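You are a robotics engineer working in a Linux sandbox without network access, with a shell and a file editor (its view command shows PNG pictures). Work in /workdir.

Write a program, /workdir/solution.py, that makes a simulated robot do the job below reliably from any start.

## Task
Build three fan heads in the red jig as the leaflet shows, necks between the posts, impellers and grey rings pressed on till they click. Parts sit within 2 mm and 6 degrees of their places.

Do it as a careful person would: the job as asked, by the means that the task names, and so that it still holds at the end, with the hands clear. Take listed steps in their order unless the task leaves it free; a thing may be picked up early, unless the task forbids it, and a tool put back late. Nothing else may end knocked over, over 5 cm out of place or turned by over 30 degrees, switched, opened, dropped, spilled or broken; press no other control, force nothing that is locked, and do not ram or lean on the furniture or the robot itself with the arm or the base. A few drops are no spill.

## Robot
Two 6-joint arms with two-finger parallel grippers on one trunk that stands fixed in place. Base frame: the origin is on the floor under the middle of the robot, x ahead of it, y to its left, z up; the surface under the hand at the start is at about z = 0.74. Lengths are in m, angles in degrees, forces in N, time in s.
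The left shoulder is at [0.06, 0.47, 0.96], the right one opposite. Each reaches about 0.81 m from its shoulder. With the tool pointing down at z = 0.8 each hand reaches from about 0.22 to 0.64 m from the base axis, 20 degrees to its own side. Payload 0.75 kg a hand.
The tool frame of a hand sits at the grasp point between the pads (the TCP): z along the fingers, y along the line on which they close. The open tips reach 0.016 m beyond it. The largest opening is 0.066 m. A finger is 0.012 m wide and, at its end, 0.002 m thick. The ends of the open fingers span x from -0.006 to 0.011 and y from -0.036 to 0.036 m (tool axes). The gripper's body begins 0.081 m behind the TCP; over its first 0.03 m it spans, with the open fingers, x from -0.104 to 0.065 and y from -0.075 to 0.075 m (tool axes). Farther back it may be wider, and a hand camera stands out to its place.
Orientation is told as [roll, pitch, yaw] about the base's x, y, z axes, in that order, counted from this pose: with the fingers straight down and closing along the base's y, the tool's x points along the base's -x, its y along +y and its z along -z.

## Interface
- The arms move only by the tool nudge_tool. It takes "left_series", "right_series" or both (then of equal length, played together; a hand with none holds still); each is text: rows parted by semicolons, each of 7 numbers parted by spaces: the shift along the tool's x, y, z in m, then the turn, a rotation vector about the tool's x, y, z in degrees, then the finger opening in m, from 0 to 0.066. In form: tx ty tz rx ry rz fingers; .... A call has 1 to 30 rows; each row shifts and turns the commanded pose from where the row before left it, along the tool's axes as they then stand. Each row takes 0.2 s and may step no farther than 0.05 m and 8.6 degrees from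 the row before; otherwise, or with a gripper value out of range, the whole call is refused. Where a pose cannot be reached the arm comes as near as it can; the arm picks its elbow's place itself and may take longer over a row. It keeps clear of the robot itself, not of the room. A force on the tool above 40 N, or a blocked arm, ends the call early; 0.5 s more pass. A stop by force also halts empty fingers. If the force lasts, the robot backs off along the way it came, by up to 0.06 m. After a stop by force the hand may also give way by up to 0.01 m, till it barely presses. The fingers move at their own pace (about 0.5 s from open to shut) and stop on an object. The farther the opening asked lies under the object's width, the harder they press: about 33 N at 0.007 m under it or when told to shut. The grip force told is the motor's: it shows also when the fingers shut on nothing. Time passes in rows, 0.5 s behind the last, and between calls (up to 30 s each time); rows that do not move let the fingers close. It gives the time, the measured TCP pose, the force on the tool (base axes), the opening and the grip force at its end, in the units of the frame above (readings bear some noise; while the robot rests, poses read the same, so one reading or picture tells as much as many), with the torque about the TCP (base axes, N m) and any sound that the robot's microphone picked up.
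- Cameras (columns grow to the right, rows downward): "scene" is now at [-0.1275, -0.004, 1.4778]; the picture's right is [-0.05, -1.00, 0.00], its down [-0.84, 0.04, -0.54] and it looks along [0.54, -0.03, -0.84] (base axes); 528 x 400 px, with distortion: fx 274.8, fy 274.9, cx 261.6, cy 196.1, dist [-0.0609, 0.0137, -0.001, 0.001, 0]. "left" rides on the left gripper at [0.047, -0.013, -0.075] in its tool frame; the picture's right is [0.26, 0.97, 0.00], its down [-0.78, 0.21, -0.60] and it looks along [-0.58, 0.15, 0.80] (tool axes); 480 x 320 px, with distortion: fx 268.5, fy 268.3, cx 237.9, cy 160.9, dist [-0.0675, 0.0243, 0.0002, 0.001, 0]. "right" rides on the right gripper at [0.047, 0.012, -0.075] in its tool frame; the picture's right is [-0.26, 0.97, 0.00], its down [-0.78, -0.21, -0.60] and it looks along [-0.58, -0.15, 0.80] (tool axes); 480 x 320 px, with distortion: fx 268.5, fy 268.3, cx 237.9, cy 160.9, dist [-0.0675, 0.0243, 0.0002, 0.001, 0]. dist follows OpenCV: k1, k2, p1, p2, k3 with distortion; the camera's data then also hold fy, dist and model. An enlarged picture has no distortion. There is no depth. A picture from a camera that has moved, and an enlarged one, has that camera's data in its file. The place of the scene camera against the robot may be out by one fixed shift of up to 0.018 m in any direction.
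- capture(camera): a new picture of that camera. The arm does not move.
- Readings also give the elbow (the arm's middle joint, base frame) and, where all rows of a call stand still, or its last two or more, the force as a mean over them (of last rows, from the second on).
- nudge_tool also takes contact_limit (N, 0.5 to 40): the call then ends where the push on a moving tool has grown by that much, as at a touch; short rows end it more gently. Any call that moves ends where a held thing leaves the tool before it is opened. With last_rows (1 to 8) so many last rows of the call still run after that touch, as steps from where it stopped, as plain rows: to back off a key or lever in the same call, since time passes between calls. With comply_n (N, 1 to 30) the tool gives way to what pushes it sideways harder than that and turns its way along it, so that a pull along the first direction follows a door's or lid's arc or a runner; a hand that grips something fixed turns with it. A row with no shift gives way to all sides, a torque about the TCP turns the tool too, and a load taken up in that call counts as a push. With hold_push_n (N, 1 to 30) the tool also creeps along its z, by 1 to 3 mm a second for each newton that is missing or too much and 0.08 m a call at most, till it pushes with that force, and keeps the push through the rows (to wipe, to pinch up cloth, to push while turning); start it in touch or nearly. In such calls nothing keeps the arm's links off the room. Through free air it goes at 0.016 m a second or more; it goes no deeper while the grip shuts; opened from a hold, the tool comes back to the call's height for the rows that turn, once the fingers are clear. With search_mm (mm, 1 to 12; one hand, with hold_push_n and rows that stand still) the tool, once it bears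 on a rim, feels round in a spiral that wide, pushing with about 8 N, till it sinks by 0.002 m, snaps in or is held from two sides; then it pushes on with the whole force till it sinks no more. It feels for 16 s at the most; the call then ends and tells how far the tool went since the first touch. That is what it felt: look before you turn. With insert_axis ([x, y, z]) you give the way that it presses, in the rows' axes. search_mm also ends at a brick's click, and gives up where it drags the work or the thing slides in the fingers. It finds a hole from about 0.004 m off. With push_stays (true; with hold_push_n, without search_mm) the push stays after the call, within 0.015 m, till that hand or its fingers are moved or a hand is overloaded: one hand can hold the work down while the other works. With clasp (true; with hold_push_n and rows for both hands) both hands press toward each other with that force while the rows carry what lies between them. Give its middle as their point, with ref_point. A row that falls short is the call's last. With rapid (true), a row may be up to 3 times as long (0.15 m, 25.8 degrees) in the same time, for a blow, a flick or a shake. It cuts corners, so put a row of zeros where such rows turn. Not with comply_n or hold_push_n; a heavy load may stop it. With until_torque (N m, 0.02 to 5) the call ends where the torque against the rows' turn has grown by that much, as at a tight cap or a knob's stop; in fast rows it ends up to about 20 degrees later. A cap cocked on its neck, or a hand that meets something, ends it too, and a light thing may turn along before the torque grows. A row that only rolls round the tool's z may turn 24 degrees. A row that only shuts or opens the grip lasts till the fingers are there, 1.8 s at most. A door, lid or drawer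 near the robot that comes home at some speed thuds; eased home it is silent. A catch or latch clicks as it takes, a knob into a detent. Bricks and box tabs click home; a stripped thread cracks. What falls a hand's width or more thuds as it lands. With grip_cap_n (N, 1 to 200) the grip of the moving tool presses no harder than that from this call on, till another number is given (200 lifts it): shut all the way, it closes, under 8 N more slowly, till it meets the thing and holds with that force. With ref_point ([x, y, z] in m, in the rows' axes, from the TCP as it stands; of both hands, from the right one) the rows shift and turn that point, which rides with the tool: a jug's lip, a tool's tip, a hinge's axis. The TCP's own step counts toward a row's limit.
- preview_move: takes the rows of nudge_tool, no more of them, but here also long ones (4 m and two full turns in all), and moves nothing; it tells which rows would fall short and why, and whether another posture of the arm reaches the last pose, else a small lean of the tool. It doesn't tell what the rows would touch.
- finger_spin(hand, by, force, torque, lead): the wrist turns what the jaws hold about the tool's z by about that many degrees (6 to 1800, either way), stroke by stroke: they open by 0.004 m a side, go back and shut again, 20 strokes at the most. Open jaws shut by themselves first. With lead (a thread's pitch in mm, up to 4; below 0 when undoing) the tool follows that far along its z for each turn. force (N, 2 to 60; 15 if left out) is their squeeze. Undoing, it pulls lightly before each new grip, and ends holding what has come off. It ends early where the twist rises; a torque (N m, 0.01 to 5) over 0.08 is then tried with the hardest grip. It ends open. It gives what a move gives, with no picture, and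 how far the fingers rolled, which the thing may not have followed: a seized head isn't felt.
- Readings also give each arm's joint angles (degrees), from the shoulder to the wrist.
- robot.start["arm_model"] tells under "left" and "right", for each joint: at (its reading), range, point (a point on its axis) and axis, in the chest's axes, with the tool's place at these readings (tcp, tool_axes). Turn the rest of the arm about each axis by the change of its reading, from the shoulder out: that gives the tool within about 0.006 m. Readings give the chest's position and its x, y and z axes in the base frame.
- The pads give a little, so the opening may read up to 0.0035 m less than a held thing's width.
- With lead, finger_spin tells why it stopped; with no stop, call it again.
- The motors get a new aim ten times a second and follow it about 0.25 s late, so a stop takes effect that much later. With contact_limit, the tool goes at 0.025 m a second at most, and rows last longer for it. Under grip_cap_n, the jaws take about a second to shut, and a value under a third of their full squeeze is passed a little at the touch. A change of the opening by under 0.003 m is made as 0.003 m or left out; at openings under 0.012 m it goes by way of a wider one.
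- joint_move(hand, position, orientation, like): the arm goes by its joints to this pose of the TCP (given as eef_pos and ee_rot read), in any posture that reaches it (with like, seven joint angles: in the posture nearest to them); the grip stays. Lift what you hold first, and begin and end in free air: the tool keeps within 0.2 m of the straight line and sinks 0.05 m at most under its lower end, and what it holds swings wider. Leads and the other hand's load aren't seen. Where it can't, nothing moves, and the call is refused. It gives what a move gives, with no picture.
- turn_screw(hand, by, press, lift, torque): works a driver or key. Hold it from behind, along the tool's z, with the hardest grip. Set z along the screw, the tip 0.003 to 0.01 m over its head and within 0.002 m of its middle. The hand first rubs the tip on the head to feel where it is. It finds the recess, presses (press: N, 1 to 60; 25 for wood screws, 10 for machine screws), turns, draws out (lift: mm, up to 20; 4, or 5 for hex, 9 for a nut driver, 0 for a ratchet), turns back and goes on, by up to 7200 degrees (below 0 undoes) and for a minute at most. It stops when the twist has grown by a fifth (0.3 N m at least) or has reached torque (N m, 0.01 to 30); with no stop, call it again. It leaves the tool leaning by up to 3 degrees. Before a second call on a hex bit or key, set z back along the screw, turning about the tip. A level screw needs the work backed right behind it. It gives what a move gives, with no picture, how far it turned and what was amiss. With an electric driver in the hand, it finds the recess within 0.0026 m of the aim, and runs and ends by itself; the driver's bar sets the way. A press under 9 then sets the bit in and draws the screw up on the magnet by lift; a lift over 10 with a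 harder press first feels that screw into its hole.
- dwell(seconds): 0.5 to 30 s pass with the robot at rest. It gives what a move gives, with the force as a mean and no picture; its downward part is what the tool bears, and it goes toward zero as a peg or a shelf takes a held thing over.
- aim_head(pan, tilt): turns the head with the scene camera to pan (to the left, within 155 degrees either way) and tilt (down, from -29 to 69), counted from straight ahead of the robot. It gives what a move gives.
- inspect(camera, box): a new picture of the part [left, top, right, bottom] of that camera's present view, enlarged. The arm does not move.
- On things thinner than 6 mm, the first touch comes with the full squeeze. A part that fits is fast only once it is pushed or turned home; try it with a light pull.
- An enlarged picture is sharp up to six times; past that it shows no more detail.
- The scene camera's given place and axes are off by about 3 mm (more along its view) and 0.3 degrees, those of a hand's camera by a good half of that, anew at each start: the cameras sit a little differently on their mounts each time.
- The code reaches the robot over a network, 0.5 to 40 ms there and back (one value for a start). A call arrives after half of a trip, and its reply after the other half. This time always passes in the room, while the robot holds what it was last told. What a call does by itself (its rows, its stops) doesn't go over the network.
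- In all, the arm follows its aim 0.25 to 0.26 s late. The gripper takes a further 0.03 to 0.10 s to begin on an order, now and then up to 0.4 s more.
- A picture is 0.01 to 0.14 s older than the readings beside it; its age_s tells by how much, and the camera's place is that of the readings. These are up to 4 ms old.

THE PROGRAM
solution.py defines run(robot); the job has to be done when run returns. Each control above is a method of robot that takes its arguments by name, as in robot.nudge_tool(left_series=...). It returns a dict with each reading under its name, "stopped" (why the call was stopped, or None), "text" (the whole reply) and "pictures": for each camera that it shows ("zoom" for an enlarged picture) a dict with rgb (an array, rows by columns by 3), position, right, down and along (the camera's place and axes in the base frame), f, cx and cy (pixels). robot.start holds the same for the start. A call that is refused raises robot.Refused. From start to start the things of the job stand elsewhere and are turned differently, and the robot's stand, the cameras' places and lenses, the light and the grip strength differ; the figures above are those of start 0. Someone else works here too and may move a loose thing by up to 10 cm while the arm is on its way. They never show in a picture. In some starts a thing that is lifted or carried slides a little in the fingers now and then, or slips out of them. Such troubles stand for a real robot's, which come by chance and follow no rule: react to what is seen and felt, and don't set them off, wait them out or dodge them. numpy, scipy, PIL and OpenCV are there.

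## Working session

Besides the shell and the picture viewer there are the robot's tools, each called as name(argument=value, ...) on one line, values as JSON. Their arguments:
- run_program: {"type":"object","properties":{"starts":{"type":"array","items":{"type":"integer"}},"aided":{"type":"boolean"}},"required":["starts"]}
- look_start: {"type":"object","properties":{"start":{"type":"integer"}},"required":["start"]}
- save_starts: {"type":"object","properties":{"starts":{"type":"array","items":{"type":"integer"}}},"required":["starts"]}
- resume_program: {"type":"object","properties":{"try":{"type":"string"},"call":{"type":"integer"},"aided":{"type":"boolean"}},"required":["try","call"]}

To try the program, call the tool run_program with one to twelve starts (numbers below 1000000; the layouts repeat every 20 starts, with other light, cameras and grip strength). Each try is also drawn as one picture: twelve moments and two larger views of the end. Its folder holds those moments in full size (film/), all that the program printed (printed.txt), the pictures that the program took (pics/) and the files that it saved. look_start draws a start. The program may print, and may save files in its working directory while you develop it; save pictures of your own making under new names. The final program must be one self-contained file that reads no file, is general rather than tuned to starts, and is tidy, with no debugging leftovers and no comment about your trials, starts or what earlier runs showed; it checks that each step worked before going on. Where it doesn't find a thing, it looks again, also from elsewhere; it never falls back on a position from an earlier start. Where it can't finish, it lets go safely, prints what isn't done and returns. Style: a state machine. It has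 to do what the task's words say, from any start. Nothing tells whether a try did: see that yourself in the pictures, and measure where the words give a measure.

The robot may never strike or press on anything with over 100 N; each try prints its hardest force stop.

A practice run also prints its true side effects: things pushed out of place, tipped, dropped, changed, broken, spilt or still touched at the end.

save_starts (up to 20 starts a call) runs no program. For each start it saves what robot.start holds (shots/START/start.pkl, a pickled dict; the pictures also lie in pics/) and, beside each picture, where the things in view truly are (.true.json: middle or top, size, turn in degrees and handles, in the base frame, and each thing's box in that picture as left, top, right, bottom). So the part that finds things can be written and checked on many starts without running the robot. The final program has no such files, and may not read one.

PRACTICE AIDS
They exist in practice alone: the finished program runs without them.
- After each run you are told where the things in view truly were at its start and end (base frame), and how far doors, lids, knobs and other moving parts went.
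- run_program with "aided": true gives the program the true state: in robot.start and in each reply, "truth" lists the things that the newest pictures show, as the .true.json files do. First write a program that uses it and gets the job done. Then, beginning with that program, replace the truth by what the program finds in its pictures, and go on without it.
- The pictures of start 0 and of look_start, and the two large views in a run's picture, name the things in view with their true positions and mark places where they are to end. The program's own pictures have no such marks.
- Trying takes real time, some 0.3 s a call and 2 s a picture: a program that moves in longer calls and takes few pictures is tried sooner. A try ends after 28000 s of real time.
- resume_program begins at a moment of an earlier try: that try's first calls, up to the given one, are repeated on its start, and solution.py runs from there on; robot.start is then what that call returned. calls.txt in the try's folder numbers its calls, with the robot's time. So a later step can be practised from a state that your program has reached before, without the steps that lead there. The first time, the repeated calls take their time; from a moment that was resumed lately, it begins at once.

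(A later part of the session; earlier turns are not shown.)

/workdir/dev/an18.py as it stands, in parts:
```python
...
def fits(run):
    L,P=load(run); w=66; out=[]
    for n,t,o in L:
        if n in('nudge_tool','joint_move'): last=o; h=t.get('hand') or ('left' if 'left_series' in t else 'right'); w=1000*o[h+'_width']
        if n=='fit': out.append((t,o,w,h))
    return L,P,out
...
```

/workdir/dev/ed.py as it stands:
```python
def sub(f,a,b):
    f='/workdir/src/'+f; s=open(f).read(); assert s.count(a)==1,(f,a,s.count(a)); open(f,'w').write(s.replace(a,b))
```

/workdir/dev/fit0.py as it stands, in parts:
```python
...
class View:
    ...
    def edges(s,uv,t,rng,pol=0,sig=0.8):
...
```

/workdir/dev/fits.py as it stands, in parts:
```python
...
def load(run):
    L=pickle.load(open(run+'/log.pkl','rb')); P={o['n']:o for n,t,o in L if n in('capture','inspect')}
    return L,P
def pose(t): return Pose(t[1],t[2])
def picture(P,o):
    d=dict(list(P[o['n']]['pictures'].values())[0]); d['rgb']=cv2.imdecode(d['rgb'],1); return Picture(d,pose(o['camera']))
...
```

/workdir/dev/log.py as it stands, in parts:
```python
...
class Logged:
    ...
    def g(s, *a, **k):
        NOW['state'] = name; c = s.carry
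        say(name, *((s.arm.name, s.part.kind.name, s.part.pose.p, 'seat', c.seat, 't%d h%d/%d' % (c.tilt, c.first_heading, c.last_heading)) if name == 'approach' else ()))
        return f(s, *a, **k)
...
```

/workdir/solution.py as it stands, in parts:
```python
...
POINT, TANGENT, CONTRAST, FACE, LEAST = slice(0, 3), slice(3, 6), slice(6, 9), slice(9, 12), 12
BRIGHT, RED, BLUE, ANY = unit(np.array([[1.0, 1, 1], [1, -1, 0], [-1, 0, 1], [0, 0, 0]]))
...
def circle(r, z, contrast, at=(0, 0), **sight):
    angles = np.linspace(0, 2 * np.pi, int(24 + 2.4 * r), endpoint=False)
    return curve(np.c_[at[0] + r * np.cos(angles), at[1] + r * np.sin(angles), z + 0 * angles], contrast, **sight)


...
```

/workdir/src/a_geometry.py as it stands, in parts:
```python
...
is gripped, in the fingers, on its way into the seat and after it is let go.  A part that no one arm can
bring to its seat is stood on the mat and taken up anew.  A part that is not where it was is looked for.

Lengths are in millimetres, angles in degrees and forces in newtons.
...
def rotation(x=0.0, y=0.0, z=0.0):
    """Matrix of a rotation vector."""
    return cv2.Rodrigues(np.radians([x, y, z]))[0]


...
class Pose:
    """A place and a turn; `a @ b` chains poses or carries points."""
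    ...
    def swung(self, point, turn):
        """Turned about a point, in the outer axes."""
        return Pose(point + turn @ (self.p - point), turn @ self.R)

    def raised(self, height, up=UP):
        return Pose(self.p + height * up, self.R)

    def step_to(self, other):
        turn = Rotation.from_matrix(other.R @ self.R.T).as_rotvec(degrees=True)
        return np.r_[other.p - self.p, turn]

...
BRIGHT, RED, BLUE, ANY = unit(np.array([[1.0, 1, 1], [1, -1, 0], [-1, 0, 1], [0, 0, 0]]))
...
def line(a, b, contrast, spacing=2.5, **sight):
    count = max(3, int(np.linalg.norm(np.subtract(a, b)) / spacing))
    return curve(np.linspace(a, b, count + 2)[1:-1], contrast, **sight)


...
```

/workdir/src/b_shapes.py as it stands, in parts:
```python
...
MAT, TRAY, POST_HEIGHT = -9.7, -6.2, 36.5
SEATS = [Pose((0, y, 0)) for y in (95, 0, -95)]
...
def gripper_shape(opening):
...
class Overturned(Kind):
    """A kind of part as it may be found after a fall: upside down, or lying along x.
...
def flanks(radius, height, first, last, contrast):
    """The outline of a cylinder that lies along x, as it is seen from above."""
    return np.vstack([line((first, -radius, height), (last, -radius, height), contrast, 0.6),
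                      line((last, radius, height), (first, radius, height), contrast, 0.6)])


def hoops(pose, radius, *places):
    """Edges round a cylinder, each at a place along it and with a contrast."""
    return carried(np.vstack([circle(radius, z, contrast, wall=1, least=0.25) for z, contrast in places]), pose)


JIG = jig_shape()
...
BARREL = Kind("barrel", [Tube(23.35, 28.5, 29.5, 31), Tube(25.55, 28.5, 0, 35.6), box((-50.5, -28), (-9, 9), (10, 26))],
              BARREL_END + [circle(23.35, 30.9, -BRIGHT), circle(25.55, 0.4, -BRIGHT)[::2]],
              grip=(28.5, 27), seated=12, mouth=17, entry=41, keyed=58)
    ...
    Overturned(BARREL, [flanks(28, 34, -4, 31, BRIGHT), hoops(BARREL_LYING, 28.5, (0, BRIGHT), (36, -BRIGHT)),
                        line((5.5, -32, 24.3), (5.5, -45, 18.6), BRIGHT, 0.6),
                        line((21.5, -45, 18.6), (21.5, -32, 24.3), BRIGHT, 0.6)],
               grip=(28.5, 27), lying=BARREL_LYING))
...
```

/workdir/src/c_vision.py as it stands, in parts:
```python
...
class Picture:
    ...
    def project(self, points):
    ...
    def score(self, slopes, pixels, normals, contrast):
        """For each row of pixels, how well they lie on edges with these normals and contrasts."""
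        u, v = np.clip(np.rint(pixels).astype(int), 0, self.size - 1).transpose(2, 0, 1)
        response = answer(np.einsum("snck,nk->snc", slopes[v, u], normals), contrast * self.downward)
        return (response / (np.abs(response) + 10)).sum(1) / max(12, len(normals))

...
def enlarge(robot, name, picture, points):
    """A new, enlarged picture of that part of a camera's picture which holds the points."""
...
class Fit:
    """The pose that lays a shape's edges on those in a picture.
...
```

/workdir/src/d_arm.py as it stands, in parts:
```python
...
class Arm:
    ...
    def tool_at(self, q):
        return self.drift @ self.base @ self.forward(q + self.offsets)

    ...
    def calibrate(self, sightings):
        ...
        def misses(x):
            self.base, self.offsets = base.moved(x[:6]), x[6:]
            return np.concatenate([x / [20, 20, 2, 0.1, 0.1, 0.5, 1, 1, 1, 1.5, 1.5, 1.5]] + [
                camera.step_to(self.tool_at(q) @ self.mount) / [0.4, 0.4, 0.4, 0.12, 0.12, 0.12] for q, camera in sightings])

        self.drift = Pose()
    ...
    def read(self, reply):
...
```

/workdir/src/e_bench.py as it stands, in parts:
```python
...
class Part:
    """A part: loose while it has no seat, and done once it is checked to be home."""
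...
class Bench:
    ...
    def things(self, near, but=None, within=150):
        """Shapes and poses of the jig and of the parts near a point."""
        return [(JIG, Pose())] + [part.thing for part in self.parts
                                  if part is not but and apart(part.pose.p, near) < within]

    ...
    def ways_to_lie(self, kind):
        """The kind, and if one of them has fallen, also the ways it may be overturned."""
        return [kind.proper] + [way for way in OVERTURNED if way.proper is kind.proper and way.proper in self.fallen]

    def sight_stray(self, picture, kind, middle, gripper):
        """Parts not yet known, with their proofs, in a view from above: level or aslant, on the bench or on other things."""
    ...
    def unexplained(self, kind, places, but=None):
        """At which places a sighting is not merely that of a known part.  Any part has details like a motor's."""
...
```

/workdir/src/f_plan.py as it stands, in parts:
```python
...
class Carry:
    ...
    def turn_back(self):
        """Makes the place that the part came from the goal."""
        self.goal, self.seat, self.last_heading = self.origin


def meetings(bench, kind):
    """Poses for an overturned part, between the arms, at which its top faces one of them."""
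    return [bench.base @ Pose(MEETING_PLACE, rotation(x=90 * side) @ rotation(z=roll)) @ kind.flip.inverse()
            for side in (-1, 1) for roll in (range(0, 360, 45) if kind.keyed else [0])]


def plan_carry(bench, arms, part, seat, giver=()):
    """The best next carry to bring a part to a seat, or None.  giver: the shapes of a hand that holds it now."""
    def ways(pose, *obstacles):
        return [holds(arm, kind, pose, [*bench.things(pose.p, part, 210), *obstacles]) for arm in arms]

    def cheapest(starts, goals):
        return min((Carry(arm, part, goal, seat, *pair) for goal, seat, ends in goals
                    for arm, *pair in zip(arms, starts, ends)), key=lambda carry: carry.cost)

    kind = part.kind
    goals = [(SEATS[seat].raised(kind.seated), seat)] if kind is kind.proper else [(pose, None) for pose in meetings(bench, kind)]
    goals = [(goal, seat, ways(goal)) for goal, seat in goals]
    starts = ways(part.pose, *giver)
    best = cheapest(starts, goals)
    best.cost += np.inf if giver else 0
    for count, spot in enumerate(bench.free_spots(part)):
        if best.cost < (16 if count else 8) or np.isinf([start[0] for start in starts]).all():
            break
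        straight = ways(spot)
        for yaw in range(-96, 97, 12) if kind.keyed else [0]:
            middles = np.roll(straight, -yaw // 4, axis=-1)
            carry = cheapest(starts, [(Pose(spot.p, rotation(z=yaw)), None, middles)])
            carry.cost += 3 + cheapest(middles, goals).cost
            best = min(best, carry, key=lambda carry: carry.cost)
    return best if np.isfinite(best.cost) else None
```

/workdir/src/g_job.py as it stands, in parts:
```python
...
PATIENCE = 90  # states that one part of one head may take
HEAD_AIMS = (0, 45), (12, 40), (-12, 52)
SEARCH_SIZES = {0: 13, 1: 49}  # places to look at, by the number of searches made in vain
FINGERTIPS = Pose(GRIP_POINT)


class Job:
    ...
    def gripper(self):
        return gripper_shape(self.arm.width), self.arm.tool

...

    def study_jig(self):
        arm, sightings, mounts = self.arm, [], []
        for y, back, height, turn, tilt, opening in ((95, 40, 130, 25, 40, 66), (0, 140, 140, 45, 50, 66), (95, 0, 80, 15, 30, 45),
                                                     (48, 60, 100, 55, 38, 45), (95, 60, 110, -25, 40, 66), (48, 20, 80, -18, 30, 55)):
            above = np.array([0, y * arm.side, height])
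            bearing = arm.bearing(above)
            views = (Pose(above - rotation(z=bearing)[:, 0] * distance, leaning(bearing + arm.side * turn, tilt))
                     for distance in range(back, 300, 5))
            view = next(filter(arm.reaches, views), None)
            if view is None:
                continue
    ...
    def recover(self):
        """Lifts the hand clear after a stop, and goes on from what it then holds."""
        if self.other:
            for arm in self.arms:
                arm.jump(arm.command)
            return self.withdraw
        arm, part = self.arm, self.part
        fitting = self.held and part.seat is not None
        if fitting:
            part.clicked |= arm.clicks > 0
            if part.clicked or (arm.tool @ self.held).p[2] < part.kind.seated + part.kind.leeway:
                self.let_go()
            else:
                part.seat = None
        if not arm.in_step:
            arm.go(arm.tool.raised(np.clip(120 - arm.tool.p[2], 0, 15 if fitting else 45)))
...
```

View /tmp/a.png

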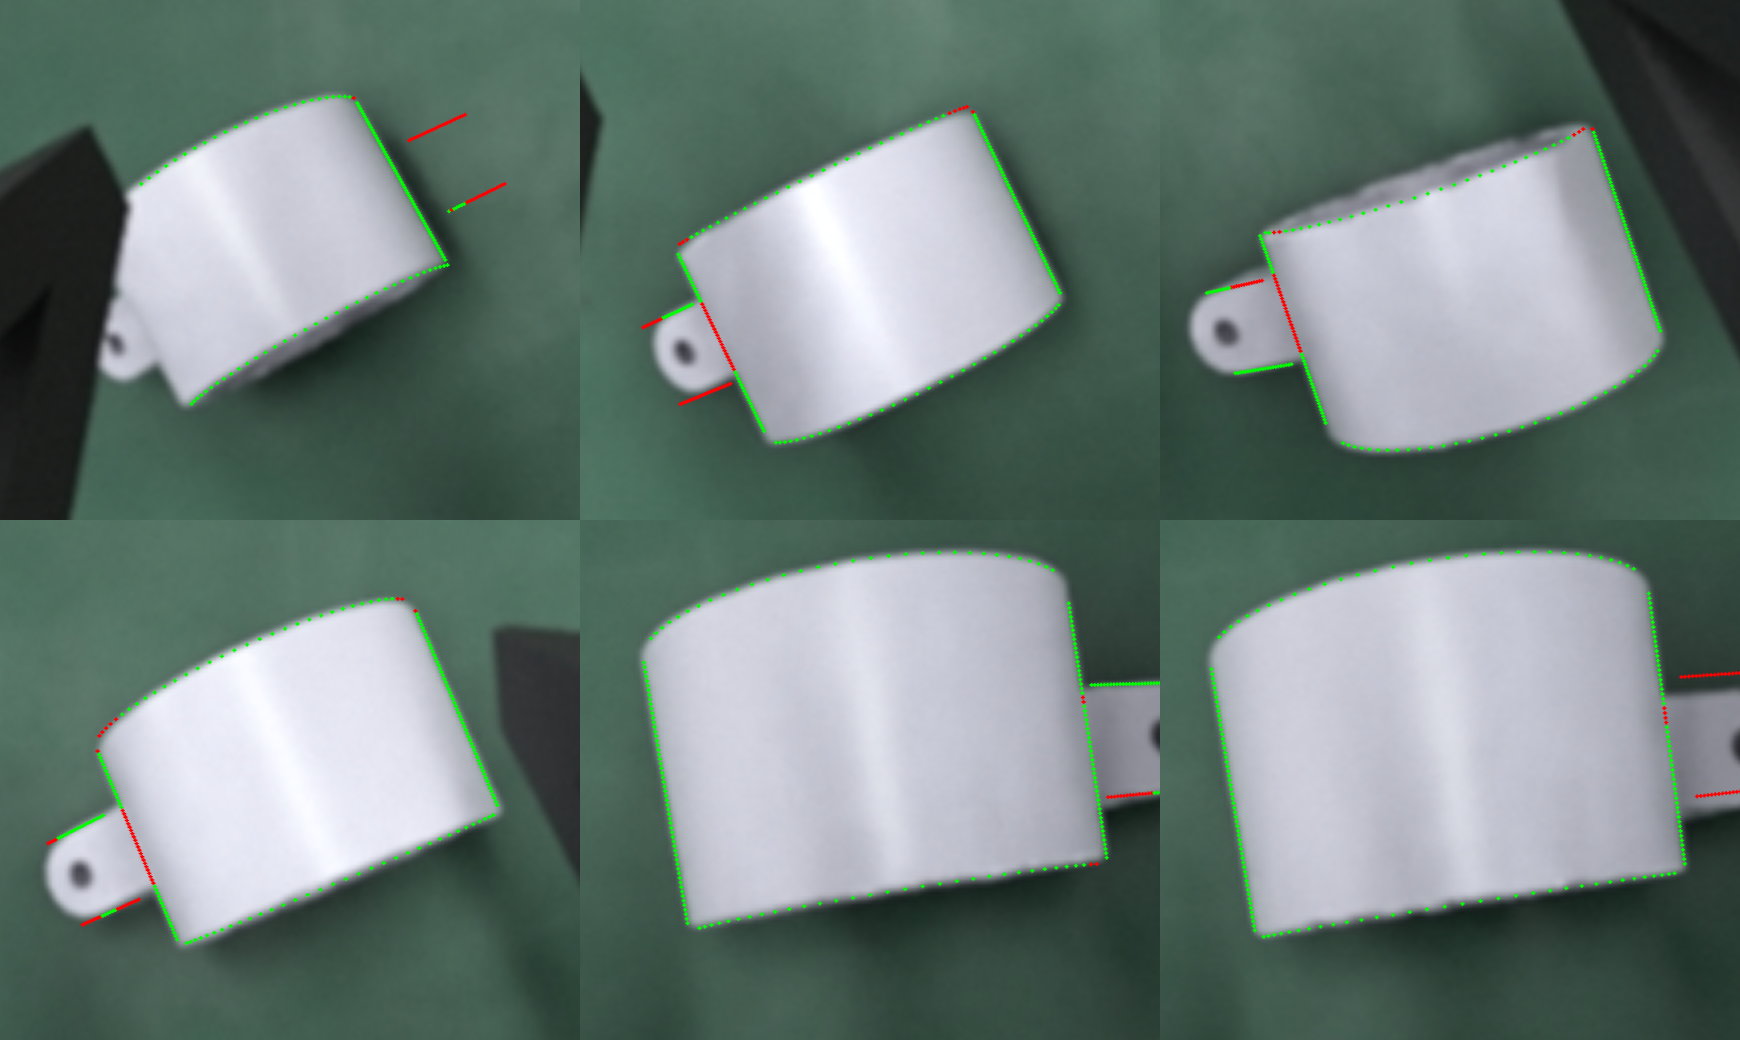

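```bash
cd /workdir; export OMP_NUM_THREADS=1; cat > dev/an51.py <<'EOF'
exec(open('/workdir/dev/fits.py').read().split("if __name__")[0])
L,P=load('runs/034_start72'); obs={}
for a,t,o in L:
    if a=='fit' and t=='barrel#1' and 727<=o['n']<=736 and o['match']>.8 and (o['n'] not in obs): obs[o['n']]=o
for roll in (113.6,118,122):
  for hw in (7.2,7.6,8):
    F=Pose((-4.5,0,28.5),rotation(y=90)@rotation(z=roll))
    K=Overturned(BARREL,[flanks(28,34,-4,31,BRIGHT),hoops(F,28.5,(0,BRIGHT),(36,-BRIGHT)),line(F@(-31,9,18-hw),F@(-43,9,18-hw),BRIGHT,.5),line(F@(-43,9,18+hw),F@(-31,9,18+hw),BRIGHT,.5)],(28.5,27),F); out=[]
    for n,o in obs.items():
        pic=picture(P,o); g=pose(o['pose']); g=Pose((*g.p[:2],MAT),rotation(z=g.yaw)); oth=[(gripper_shape(66),pose(p)) for nm,p in o['others'] if nm=='fingers']
        f=Fit(pic,K.shape,g,[4,4,6,3,3,10],oth,6); g2=g.swung(g@(13.5,0,0),rotation(z=180)); f2=Fit(pic,K.shape,g2,[4,4,6,3,3,10],oth,6)
        out.append('%.2f/%.2f(%.0f,%.0f)'%(f.proof,f2.proof,*(g.R.T@g.step_to(f.pose)[3:])[:2]))
    print(roll,hw,*out,(F@np.array([(-31,9,18),(-43,9,18)])).round(1).tolist())
EOF
python3 dev/an51.py
```

```text
113.6 7.2 0.76/0.69(-4,3) 0.73/0.63(4,2) 0.75/0.66(-4,2) 0.85/0.75(6,1) 0.83/0.75(5,1) [[13.5, -32.0, 24.3], [13.5, -43.0, 19.5]]
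113.6 7.6 0.79/0.69(-4,3) 0.72/0.63(5,2) 0.80/0.66(-3,3) 0.84/0.75(7,2) 0.83/0.75(6,2) [[13.5, -32.0, 24.3], [13.5, -43.0, 19.5]]
113.6 8 0.71/0.67(-4,3) 0.77/0.63(6,2) 0.77/0.65(-1,3) 0.86/0.75(7,2) 0.74/0.74(-1,0) [[13.5, -32.0, 24.3], [13.5, -43.0, 19.5]]
118 7.2 0.76/0.70(-5,3) 0.73/0.63(1,1) 0.73/0.66(-4,2) 0.83/0.75(3,1) 0.83/0.74(3,1) [[13.5, -31.6, 21.9], [13.5, -42.2, 16.3]]
118 7.6 0.83/0.69(-4,3) 0.73/0.63(2,1) 0.81/0.66(-4,3) 0.84/0.74(5,1) 0.83/0.74(4,1) [[13.5, -31.6, 21.9], [13.5, -42.2, 16.3]]
118 8 0.80/0.67(-4,3) 0.75/0.63(3,2) 0.78/0.68(-1,3) 0.85/0.74(6,1) 0.83/0.74(5,2) [[13.5, -31.6, 21.9], [13.5, -42.2, 16.3]]
122 7.2 0.75/0.69(-6,2) 0.72/0.63(-0,1) 0.72/0.66(-2,3) 0.83/0.76(-0,1) 0.83/0.74(1,1) [[13.5, -31.1, 19.7], [13.5, -41.2, 13.3]]
122 7.6 0.83/0.68(-5,3) 0.72/0.64(0,1) 0.80/0.68(-5,3) 0.83/0.75(2,1) 0.84/0.74(3,1) [[13.5, -31.1, 19.7], [13.5, -41.2, 13.3]]
122 8 0.81/0.68(-4,3) 0.74/0.64(1,2) 0.76/0.68(-2,4) 0.83/0.75(3,1) 0.83/0.74(4,1) [[13.5, -31.1, 19.7], [13.5, -41.2, 13.3]]
```

```bash
cd /workdir; python3 - <<'EOF'
exec(open('/workdir/dev/ed.py').read())
sub('b_shapes.py','''line((5.5, -32, 24.3), (5.5, -45, 18.6), BRIGHT, 0.6),
                        line((21.5, -45, 18.6), (21.5, -32, 24.3), BRIGHT, 0.6)],''','''line((5.9, -32, 24.3), (5.9, -43, 19.5), BRIGHT, 0.5),
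                        line((21.1, -43, 19.5), (21.1, -32, 24.3), BRIGHT, 0.5)],''')
sub('a_geometry.py','''bring to its seat is stood on the mat and taken up anew.  A part that is not where it was is looked for.
''','''bring to its seat is stood on the mat and taken up anew.  A part that is not where it was is looked for,
and one that has fallen over is righted by passing it from hand to hand.
''')
sub('g_job.py','''        if self.other:
            return self.withdraw
        if not self.held:
            return self.choose
''','''        if self.other:
            self.other[0].turn_back()
            return self.withdraw
        if not self.held:
            return self.choose
''')
sub('f_plan.py','''    goals = [(SEATS[seat].raised(kind.seated), seat)] if kind is kind.proper else [(pose, None) for pose in meetings(bench, kind)]
    goals = [(goal, seat, ways(goal)) for goal, seat in goals]
    starts = ways(part.pose, *giver)
    best = cheapest(starts, goals)
    best.cost += np.inf if giver else 0
''','''    if kind is kind.proper:
        home = SEATS[seat].raised(kind.seated)
        goals = [(home, seat, ways(home))]
    else:
        goals = [(pose, None, ways(pose)) for pose in meetings(bench, kind)]
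    starts = ways(part.pose, *giver)
    best = cheapest(starts, goals)
    if giver:  # taken from a hand, a part is first stood on the bench and checked
        best.cost = np.inf
''')
EOF
cat dev/final.sh; sh dev/final.sh; wc solution.py; awk 'length>130{print FILENAME": "FNR": "length}' solution.py; python3 -c "import solution"; cat src/z_run.py
python3 - <<'EOF'
import ast,re
src=open('/workdir/solution.py').read(); t=ast.parse(src)
names=[n.name for n in ast.walk(t) if isinstance(n,(ast.FunctionDef,ast.ClassDef))]
names+=[x.id for n in t.body if isinstance(n,ast.Assign) for y in n.targets for x in ast.walk(y) if isinstance(x,ast.Name)]
names+=[a.asname or a.name for n in t.body if isinstance(n,(ast.Import,ast.ImportFrom)) for a in n.names]
names+=[n.attr for n in ast.walk(t) if isinstance(n,ast.Attribute) and isinstance(n.ctx,ast.Store)]
print('used once:',[n for n in set(names) if len(re.findall(r'\b'+n+r'\b',src))<2])
loads={n.attr for n in ast.walk(t) if isinstance(n,ast.Attribute) and isinstance(n.ctx,ast.Load)}
print('attrs never read:',{n.attr for n in ast.walk(t) if isinstance(n,ast.Attribute) and isinstance(n.ctx,ast.Store)}-loads)
EOF
grep -n "open(\|truth\|start [0-9]\|trial" solution.py
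```

```text
#!/bin/sh
cd /workdir; cat src/[a-m]_*.py src/z_run.py > solution.py
 1618  9760 81250 solution.py
solution.py: 788: 133
solution.py: 1242: 131
solution.py: 1243: 135
solution.py: 1294: 135


def run(robot):
    Job(robot).run()
used once: ['__matmul__']
attrs never read: set()
```

```bash
cd /workdir; awk 'length>122{print FNR": "$0}' solution.py
```

```text
342: SHAFT = Shape([], [circle(1.5, 0, ANY, wall=1, least=0), circle(1.5, 7, ANY, wall=-1, least=0), circle(0.7, 7.8, ANY)[::2]])
457:             scores.append(np.concatenate([self.score(slopes, self.project(some[:, None] + points), normals, edges[:, CONTRAST])
687:                 camera.step_to(self.tool_at(q) @ self.mount) / [0.4, 0.4, 0.4, 0.12, 0.12, 0.12] for q, camera in sightings])
788:             if np.linalg.norm(np.cross(shift, way)) < across and abs(shift @ way) < along and abs(turn @ way) < 3.5 * self.yaw_slack:
839:             picture = enlarge(self.robot, "scene", self.wide, guess @ [(x, y, 0) for x in (-100, 100) for y in (-200, 200)])
879:         """Parts not yet known, with their proofs, in a view from above: level or aslant, on the bench or on other things."""
891:         return [(fit.proof, Part(kind, fit.pose)) for fit in fits if fit.proof > 0.45 and self.unexplained(kind, fit.pose.p)]
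1096:         others = [self.gripper()] + [part.thing for part in self.bench.parts if part is self.part or part.seat is not None]
1242:         for y, back, height, turn, tilt, opening in ((95, 40, 130, 25, 40, 66), (0, 140, 140, 45, 50, 66), (95, 0, 80, 15, 30, 45),
1243:                                                      (48, 60, 100, 55, 38, 45), (95, 60, 110, -25, 40, 66), (48, 20, 80, -18, 30, 55)):
1294:                 strays = [stray for way in bench.ways_to_lie(kind) for stray in bench.sight_stray(picture, way, place, self.gripper())]
```

```bash
cd /workdir; python3 - <<'EOF'
exec(open('/workdir/dev/ed.py').read())
sub('b_shapes.py','circle(1.5, 7, ANY, wall=-1, least=0), circle(0.7, 7.8, ANY)[::2]])','circle(1.5, 7, ANY, wall=-1, least=0),\n                   circle(0.7, 7.8, ANY)[::2]])')
sub('c_vision.py','''            scores.append(np.concatenate([self.score(slopes, self.project(some[:, None] + points), normals, edges[:, CONTRAST])
                                          for some in np.array_split(places, 1 + len(places) // 500)]))
''','''            batches = (self.project(some[:, None] + points) for some in np.array_split(places, 1 + len(places) // 500))
            scores.append(np.concatenate([self.score(slopes, batch, normals, edges[:, CONTRAST]) for batch in batches]))
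''')
sub('d_arm.py','''            return np.concatenate([x / [20, 20, 2, 0.1, 0.1, 0.5, 1, 1, 1, 1.5, 1.5, 1.5]] + [
                camera.step_to(self.tool_at(q) @ self.mount) / [0.4, 0.4, 0.4, 0.12, 0.12, 0.12] for q, camera in sightings])
''','''            steps = np.array([camera.step_to(self.tool_at(q) @ self.mount) for q, camera in sightings])
            return np.r_[x / [20, 20, 2, 0.1, 0.1, 0.5, 1, 1, 1, 1.5, 1.5, 1.5],
                         (steps / [0.4, 0.4, 0.4, 0.12, 0.12, 0.12]).ravel()]
''')
sub('d_arm.py','''            if np.linalg.norm(np.cross(shift, way)) < across and abs(shift @ way) < along and abs(turn @ way) < 3.5 * self.yaw_slack:
''','''            near = np.linalg.norm(np.cross(shift, way)) < across and abs(shift @ way) < along
            if near and abs(turn @ way) < 3.5 * self.yaw_slack:
''')
sub('e_bench.py','''            picture = enlarge(self.robot, "scene", self.wide, guess @ [(x, y, 0) for x in (-100, 100) for y in (-200, 200)])
''','''            corners = guess @ [(x, y, 0) for x in (-100, 100) for y in (-200, 200)]
            picture = enlarge(self.robot, "scene", self.wide, corners)
''')
sub('e_bench.py','"""Parts not yet known, with their proofs, in a view from above: level or aslant, on the bench or on other things."""','"""Unknown parts and their proofs in a view from above: level or aslant, on the bench or on other things."""')
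sub('e_bench.py','''        return [(fit.proof, Part(kind, fit.pose)) for fit in fits if fit.proof > 0.45 and self.unexplained(kind, fit.pose.p)]
''','''        return [(fit.proof, Part(kind, fit.pose)) for fit in fits
                if fit.proof > 0.45 and self.unexplained(kind, fit.pose.p)]
''')
sub('g_job.py','''        others = [self.gripper()] + [part.thing for part in self.bench.parts if part is self.part or part.seat is not None]
        fit = Fit(picture, JIG, Pose(), [1.5, 1.5, 1.5, 0.3, 0.3, 0.3], others, radius=3)
''','''        parts = [part.thing for part in self.bench.parts if part is self.part or part.seat is not None]
        fit = Fit(picture, JIG, Pose(), [1.5, 1.5, 1.5, 0.3, 0.3, 0.3], [self.gripper(), *parts], radius=3)
''')
sub('g_job.py','''        for y, back, height, turn, tilt, opening in ((95, 40, 130, 25, 40, 66), (0, 140, 140, 45, 50, 66), (95, 0, 80, 15, 30, 45),
                                                     (48, 60, 100, 55, 38, 45), (95, 60, 110, -25, 40, 66), (48, 20, 80, -18, 30, 55)):
''','''        for y, back, height, turn, tilt, opening in JIG_VIEWS:
''')
sub('g_job.py','''HEAD_AIMS = (0, 45), (12, 40), (-12, 52)
''','''HEAD_AIMS = (0, 45), (12, 40), (-12, 52)
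JIG_VIEWS = ((95, 40, 130, 25, 40, 66), (0, 140, 140, 45, 50, 66), (95, 0, 80, 15, 30, 45),
             (48, 60, 100, 55, 38, 45), (95, 60, 110, -25, 40, 66), (48, 20, 80, -18, 30, 55))
''')
sub('g_job.py','''                strays = [stray for way in bench.ways_to_lie(kind) for stray in bench.sight_stray(picture, way, place, self.gripper())]
''','''                strays = [stray for way in bench.ways_to_lie(kind)
                          for stray in bench.sight_stray(picture, way, place, self.gripper())]
''')
sub('g_job.py','''    def study_jig(self):
''','''    def study_jig(self):
        """Takes the views of the jig with the arm in use; False if too few of them show it."""
''')
EOF
sh dev/final.sh; awk 'length>122{print FNR": "$0}' solution.py; python3 -c "import solution"; rm -rf dev/src_035; cp -r src dev/src_035
```

```text
(no output)
```

run_program(starts=[79,80,81,82,83,84])

```text
start 79: the program ran to its end; ended at 1099 s after 812 calls; force stops 0; side effects: none; picture: runs/035_start79/film.png
truly, at the start (base frame, m): rear grille middle [0.579, 0.246, 0.752], turned -97.0 degrees; small motor middle [0.55, -0.285, 0.758], turned 37.0 degrees; head barrel middle [0.495, 0.274, 0.762], turned -114.0 degrees; circuit board carrier middle [0.704, -0.276, 0.752], turned 171.0 degrees; rear grille middle [0.609, 0.335, 0.752], turned -75.0 degrees; small motor middle [0.553, -0.374, 0.758], turned 46.0 degrees; head barrel middle [0.522, 0.36, 0.762], turned -109.0 degrees; circuit board carrier middle [0.709, -0.366, 0.752], turned -11.0 degrees; rear grille middle [0.634, 0.419, 0.752], turned 94.0 degrees; small motor middle [0.558, -0.466, 0.758], turned -62.0 degrees; head barrel middle [0.546, 0.444, 0.762], turned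 -103.0 degrees; circuit board carrier middle [0.711, -0.454, 0.752], turned -64.0 degrees; black impeller middle [0.617, -0.284, 0.752], turned 98.0 degrees; grey front ring middle [0.663, 0.225, 0.75], turned -137.0 degrees; black impeller middle [0.626, -0.372, 0.752], turned 166.0 degrees; grey front ring middle [0.688, 0.307, 0.75], turned -113.0 degrees
truly, at the end (base frame, m): head barrel middle [0.582, 0.085, 0.78], turned -90.0 degrees; circuit board carrier middle [0.593, 0.086, 0.801], turned -107.0 degrees; head barrel middle [0.582, -0.011, 0.78], turned -92.0 degrees; circuit board carrier middle [0.593, -0.011, 0.801], turned 11.0 degrees; rear grille middle [0.594, -0.105, 0.758], turned 0.0 degrees; small motor middle [0.594, -0.105, 0.767], turned -41.0 degrees; head barrel middle [0.584, -0.105, 0.78], turned -91.0 degrees; circuit board carrier middle [0.594, -0.104, 0.801], turned -31.0 degrees; grey front ring middle [0.593, 0.085, 0.804], turned -153.0 degrees; grey front ring middle [0.593, -0.011, 0.804], turned -144.0 degrees; grey front ring middle [0.595, -0.105, 0.804], turned 47.0 degrees; housing tray middle [0.599, 0.336, 0.745], turned -107.0 degrees; motor tray middle [0.633, -0.37, 0.745], turned -87.0 degrees
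motor, head 2: it sticks
motor, head 2: it has slid in the fingers
All three fan heads are built.

start 80: the program ran to its end; ended at 1251 s after 811 calls; force stops 0; side effects: none; picture: runs/035_start80/film.png
truly, at the start (base frame, m): rear grille middle [0.57, 0.167, 0.752], turned -80.0 degrees; small motor middle [0.528, -0.301, 0.758], turned 22.0 degrees; head barrel middle [0.481, 0.17, 0.762], turned -96.0 degrees; circuit board carrier middle [0.68, -0.332, 0.752], turned 156.0 degrees; rear grille middle [0.572, 0.261, 0.752], turned -57.0 degrees; small motor middle [0.508, -0.388, 0.758], turned 31.0 degrees; head barrel middle [0.481, 0.259, 0.762], turned -91.0 degrees; circuit board carrier middle [0.661, -0.42, 0.752], turned -26.0 degrees; rear grille middle [0.571, 0.349, 0.752], turned 111.0 degrees; small motor middle [0.49, -0.478, 0.758], turned -77.0 degrees; head barrel middle [0.48, 0.347, 0.762], turned -85.0 degrees; circuit board carrier middle [0.64, -0.506, 0.752], turned -79.0 degrees; black impeller middle [0.594, -0.317, 0.752], turned 83.0 degrees; grey front ring middle [0.656, 0.172, 0.75], turned -120.0 degrees; black impeller middle [0.58, -0.405, 0.752], turned 151.0 degrees; grey front ring middle [0.655, 0.258, 0.75], turned -95.0 degrees
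truly, at the end (base frame, m): head barrel middle [0.583, 0.035, 0.78], turned -89.0 degrees; circuit board carrier middle [0.594, 0.035, 0.801], turned -106.0 degrees; head barrel middle [0.583, -0.059, 0.78], turned -90.0 degrees; circuit board carrier middle [0.594, -0.06, 0.801], turned 13.0 degrees; head barrel middle [0.582, -0.155, 0.78], turned -91.0 degrees; circuit board carrier middle [0.592, -0.155, 0.801], turned -40.0 degrees; grey front ring middle [0.594, 0.035, 0.804], turned -137.0 degrees; grey front ring middle [0.594, -0.059, 0.804], turned 168.0 degrees; grey front ring middle [0.593, -0.155, 0.804], turned 64.0 degrees; cable box middle [0.447, 0.723, 0.75], turned -82.0 degrees; motor tray middle [0.587, -0.405, 0.745], turned -101.0 degrees; housing tray middle [0.562, 0.259, 0.745], turned -90.0 degrees; spare cell box middle [0.539, 0.718, 0.752], turned -96.0 degrees
barrel, head 3: a move was cut short: stopped in row 4 (right hand): the held thing left the tool; the commanded pose is now the measured one
All three fan heads are built.

start 81: the program ran to its end; ended at 1072 s after 799 calls; force stops 0; side effects: none; picture: runs/035_start81/film.png
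truly, at the start (base frame, m): rear grille middle [0.562, 0.202, 0.752], turned -76.0 degrees; small motor middle [0.447, -0.299, 0.758], turned 38.0 degrees; head barrel middle [0.473, 0.198, 0.762], turned -92.0 degrees; circuit board carrier middle [0.601, -0.286, 0.752], turned 172.0 degrees; rear grille middle [0.557, 0.296, 0.752], turned -53.0 degrees; small motor middle [0.453, -0.388, 0.758], turned 47.0 degrees; head barrel middle [0.467, 0.287, 0.762], turned -87.0 degrees; circuit board carrier middle [0.608, -0.376, 0.752], turned -9.0 degrees; rear grille middle [0.549, 0.383, 0.752], turned 115.0 degrees; small motor middle [0.46, -0.48, 0.758], turned -60.0 degrees; head barrel middle [0.459, 0.374, 0.762], turned -81.0 degrees; circuit board carrier middle [0.612, -0.464, 0.752], turned -63.0 degrees; black impeller middle [0.515, -0.296, 0.752], turned 99.0 degrees; grey front ring middle [0.648, 0.213, 0.75], turned -116.0 degrees; black impeller middle [0.526, -0.384, 0.752], turned 167.0 degrees; grey front ring middle [0.641, 0.299, 0.75], turned -91.0 degrees
truly, at the end (base frame, m): head barrel middle [0.533, 0.036, 0.78], turned -89.0 degrees; circuit board carrier middle [0.544, 0.036, 0.801], turned -157.0 degrees; head barrel middle [0.532, -0.06, 0.78], turned -91.0 degrees; circuit board carrier middle [0.543, -0.06, 0.801], turned 16.0 degrees; rear grille middle [0.544, -0.155, 0.758], turned 19.0 degrees; small motor middle [0.544, -0.155, 0.767], turned -37.0 degrees; head barrel middle [0.533, -0.155, 0.78], turned -90.0 degrees; circuit board carrier middle [0.544, -0.154, 0.801], turned -32.0 degrees; grey front ring middle [0.544, 0.036, 0.804], turned -136.0 degrees; grey front ring middle [0.543, -0.06, 0.804], turned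 -123.0 degrees; grey front ring middle [0.544, -0.155, 0.804], turned 113.0 degrees; motor tray middle [0.533, -0.382, 0.745], turned -85.0 degrees; cable box middle [0.398, 0.722, 0.75], turned -82.0 degrees; spare cell box middle [0.489, 0.718, 0.752], turned -96.0 degrees; housing tray middle [0.548, 0.293, 0.745], turned -85.0 degrees; wrist strap box middle [0.58, 0.719, 0.749], turned -88.0 degrees
motor, head 1: it is not where it was
All three fan heads are built.

start 82: the program ran to its end; ended at 1209 s after 829 calls; force stops 0; side effects: none; picture: runs/035_start82/film.png
truly, at the start (base frame, m): rear grille middle [0.5, 0.26, 0.752], turned -99.0 degrees; small motor middle [0.469, -0.234, 0.758], turned 32.0 degrees; head barrel middle [0.417, 0.292, 0.762], turned -116.0 degrees; circuit board carrier middle [0.624, -0.238, 0.752], turned 166.0 degrees; rear grille middle [0.534, 0.348, 0.752], turned -77.0 degrees; small motor middle [0.466, -0.324, 0.758], turned 41.0 degrees; head barrel middle [0.447, 0.376, 0.762], turned -111.0 degrees; circuit board carrier middle [0.621, -0.328, 0.752], turned -15.0 degrees; rear grille middle [0.561, 0.432, 0.752], turned 92.0 degrees; small motor middle [0.464, -0.416, 0.758], turned -66.0 degrees; head barrel middle [0.475, 0.46, 0.762], turned -105.0 degrees; circuit board carrier middle [0.617, -0.416, 0.752], turned -68.0 degrees; black impeller middle [0.537, -0.239, 0.752], turned 93.0 degrees; grey front ring middle [0.584, 0.236, 0.75], turned -139.0 degrees; black impeller middle [0.539, -0.328, 0.752], turned 162.0 degrees; grey front ring middle [0.611, 0.318, 0.75], turned -115.0 degrees
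truly, at the end (base frame, m): head barrel middle [0.533, 0.086, 0.78], turned -89.0 degrees; circuit board carrier middle [0.544, 0.086, 0.801], turned -156.0 degrees; head barrel middle [0.533, -0.01, 0.78], turned -90.0 degrees; circuit board carrier middle [0.544, -0.011, 0.801], turned 14.0 degrees; rear grille middle [0.544, -0.105, 0.758], turned -12.0 degrees; head barrel middle [0.533, -0.105, 0.78], turned -91.0 degrees; circuit board carrier middle [0.544, -0.105, 0.801], turned -26.0 degrees; grey front ring middle [0.544, 0.086, 0.804], turned -148.0 degrees; grey front ring middle [0.544, -0.01, 0.804], turned -139.0 degrees; grey front ring middle [0.544, -0.105, 0.804], turned 60.0 degrees; housing tray middle [0.523, 0.349, 0.745], turned -109.0 degrees; motor tray middle [0.546, -0.326, 0.745], turned -91.0 degrees; cable box middle [0.397, 0.773, 0.75], turned -82.0 degrees
impeller, head 1: a move was cut short: stopped in row 10 (right hand): the held thing left the tool; the commanded pose is now the measured one
All three fan heads are built.

start 83: the program ran to its end; ended at 942 s after 720 calls; force stops 0; side effects: none; picture: runs/035_start83/film.png
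truly, at the start (base frame, m): rear grille middle [0.505, 0.213, 0.752], turned -77.0 degrees; small motor middle [0.389, -0.286, 0.758], turned 44.0 degrees; head barrel middle [0.417, 0.211, 0.762], turned -94.0 degrees; circuit board carrier middle [0.542, -0.258, 0.752], turned 178.0 degrees; rear grille middle [0.504, 0.307, 0.752], turned -55.0 degrees; small motor middle [0.404, -0.374, 0.758], turned 53.0 degrees; head barrel middle [0.413, 0.3, 0.762], turned -89.0 degrees; circuit board carrier middle [0.557, -0.346, 0.752], turned -3.0 degrees; rear grille middle [0.498, 0.395, 0.752], turned 114.0 degrees; small motor middle [0.421, -0.465, 0.758], turned -54.0 degrees; head barrel middle [0.407, 0.388, 0.762], turned -83.0 degrees; circuit board carrier middle [0.571, -0.433, 0.752], turned -57.0 degrees; black impeller middle [0.457, -0.276, 0.752], turned 105.0 degrees; grey front ring middle [0.592, 0.222, 0.75], turned -117.0 degrees; black impeller middle [0.477, -0.363, 0.752], turned 173.0 degrees; grey front ring middle [0.587, 0.308, 0.75], turned -93.0 degrees
truly, at the end (base frame, m): head barrel middle [0.532, 0.084, 0.78], turned -90.0 degrees; circuit board carrier middle [0.543, 0.085, 0.801], turned -119.0 degrees; head barrel middle [0.533, -0.01, 0.78], turned -90.0 degrees; circuit board carrier middle [0.544, -0.011, 0.801], turned 18.0 degrees; rear grille middle [0.543, -0.104, 0.758], turned 21.0 degrees; small motor middle [0.543, -0.104, 0.767], turned -35.0 degrees; head barrel middle [0.532, -0.104, 0.78], turned -90.0 degrees; circuit board carrier middle [0.542, -0.104, 0.801], turned -33.0 degrees; grey front ring middle [0.543, 0.084, 0.804], turned -116.0 degrees; grey front ring middle [0.544, -0.011, 0.804], turned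 -120.0 degrees; grey front ring middle [0.543, -0.104, 0.804], turned 116.0 degrees; motor tray middle [0.484, -0.36, 0.745], turned -79.0 degrees; housing tray middle [0.494, 0.304, 0.745], turned -87.0 degrees; cable box middle [0.398, 0.772, 0.75], turned -82.0 degrees
All three fan heads are built.

start 84: the program ran to its end; ended at 1156 s after 795 calls; force stops 0; side effects: none; picture: runs/035_start84/film.png
truly, at the start (base frame, m): rear grille middle [0.611, 0.219, 0.752], turned -77.0 degrees; small motor middle [0.538, -0.24, 0.758], turned 23.0 degrees; head barrel middle [0.522, 0.218, 0.762], turned -94.0 degrees; circuit board carrier middle [0.69, -0.268, 0.752], turned 157.0 degrees; rear grille middle [0.609, 0.314, 0.752], turned -55.0 degrees; small motor middle [0.52, -0.328, 0.758], turned 32.0 degrees; head barrel middle [0.519, 0.307, 0.762], turned -89.0 degrees; circuit board carrier middle [0.673, -0.357, 0.752], turned -25.0 degrees; rear grille middle [0.604, 0.401, 0.752], turned 114.0 degrees; small motor middle [0.503, -0.418, 0.758], turned -75.0 degrees; head barrel middle [0.513, 0.395, 0.762], turned -83.0 degrees; circuit board carrier middle [0.654, -0.443, 0.752], turned -78.0 degrees; black impeller middle [0.604, -0.255, 0.752], turned 84.0 degrees; grey front ring middle [0.697, 0.228, 0.75], turned -118.0 degrees; black impeller middle [0.592, -0.343, 0.752], turned 152.0 degrees; grey front ring middle [0.692, 0.314, 0.75], turned -93.0 degrees
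truly, at the end (base frame, m): head barrel middle [0.533, 0.085, 0.78], turned -91.0 degrees; circuit board carrier middle [0.544, 0.085, 0.801], turned -161.0 degrees; head barrel middle [0.533, -0.01, 0.78], turned -89.0 degrees; circuit board carrier middle [0.544, -0.009, 0.801], turned 19.0 degrees; rear grille middle [0.543, -0.104, 0.758], turned 19.0 degrees; small motor middle [0.544, -0.104, 0.767], turned -60.0 degrees; head barrel middle [0.532, -0.104, 0.78], turned -89.0 degrees; circuit board carrier middle [0.543, -0.103, 0.801], turned -44.0 degrees; grey front ring middle [0.544, 0.085, 0.804], turned -114.0 degrees; grey front ring middle [0.544, -0.009, 0.804], turned -115.0 degrees; grey front ring middle [0.543, -0.104, 0.804], turned 109.0 degrees; cable box middle [0.397, 0.773, 0.75], turned -82.0 degrees; motor tray middle [0.599, -0.343, 0.745], turned -100.0 degrees; housing tray middle [0.599, 0.31, 0.745], turned -87.0 degrees
impeller, head 2: it does not look home
impeller, head 3: it does not look home
All three fan heads are built.
```

```bash
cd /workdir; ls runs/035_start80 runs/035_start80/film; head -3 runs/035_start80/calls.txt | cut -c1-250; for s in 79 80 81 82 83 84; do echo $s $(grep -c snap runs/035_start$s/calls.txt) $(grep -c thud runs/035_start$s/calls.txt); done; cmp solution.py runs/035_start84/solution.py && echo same
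```

```text
runs/035_start80:
calls.txt
film
film.png
pics
printed.txt
solution.py

runs/035_start80/film:
00_0s.png
01_39s.png
02_85s.png
03_133s.png
04_188s.png
05_265s.png
06_425s.png
07_585s.png
08_779s.png
09_921s.png
10_1081s.png
11_1251s.png
1 3.2 s joint_move
2 6.4 s joint_move
3 7.5 s aim_head
79 0 0
80 0 0
81 0 0
82 0 0
83 0 0
84 0 0
same
```

View /workdir/runs/035_start82/film.png

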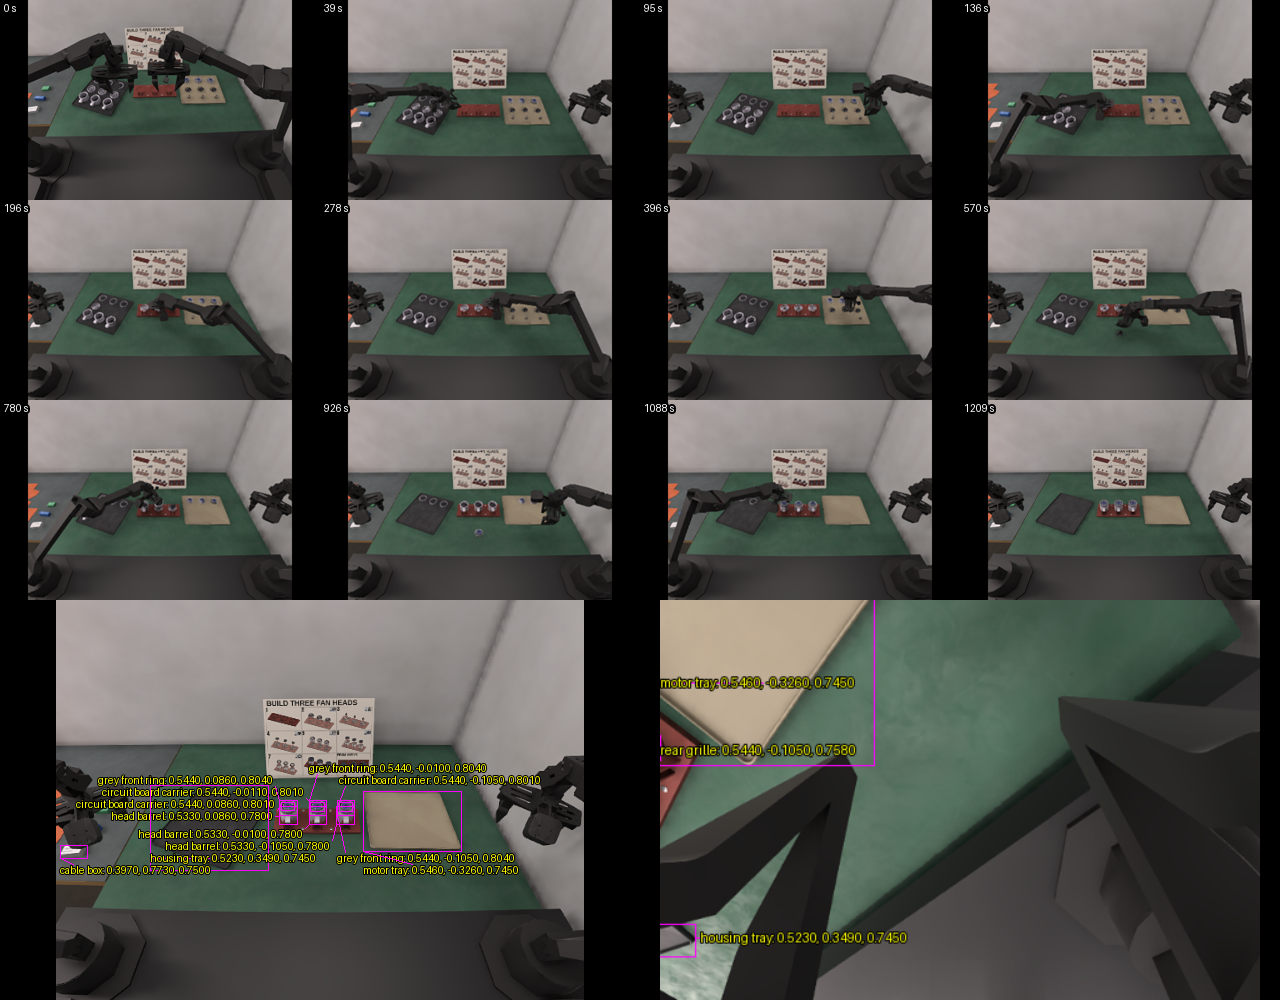

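```bash
cd /workdir; ls runs/035_start84/pics | wc -l; ls runs/035_start84/pics | sed -n '1,6p;300,306p'; grep -c "capture\|inspect" runs/035_start84/calls.txt; sed -n '420,428p' runs/035_start84/calls.txt; grep -n "stop\|left the" runs/035_start82/calls.txt | head
```

```text
452
000_left.json
000_left.png
000_right.json
000_right.png
000_scene.json
000_scene.png
525_left.png
527_left.json
527_left.png
533_left.json
533_left.png
535_left.json
535_left.png
223
420 622.6 s nudge_tool
421 622.6 s capture
422 631.6 s nudge_tool
423 638.1 s nudge_tool
424 643.3 s nudge_tool
425 643.3 s capture
426 646.9 s nudge_tool
427 646.9 s capture
428 650.6 s nudge_tool
```

```bash
cd /workdir; cat > dev/an52.py <<'EOF'
"""an52.py RUN.. : for each start, the hand picture that looks into each barrel just before its carrier is fetched (untraced runs)"""
import sys,glob,json,cv2,numpy as np
rows=[]
for run in sys.argv[1:]:
    fs=sorted(f for f in glob.glob('/workdir/runs/%s/pics/*.png'%run) if f.endswith(('left.png','right.png')))
    k=[int(len(fs)*u) for u in np.linspace(.56,.74,8)]; ims=[]
    for i in k:
        im=cv2.resize(cv2.imread(fs[i]),(420,280)); cv2.putText(im,run[4:]+' '+fs[i].split('/')[-1][:-4],(4,16),0,.5,(0,255,255),1); ims.append(im)
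    rows+=[np.hstack(ims[:4]),np.hstack(ims[4:])]
cv2.imwrite('/tmp/a.png',np.vstack(rows))
EOF
python3 dev/an52.py 035_start82 035_start84
```

```text
(no output)
```

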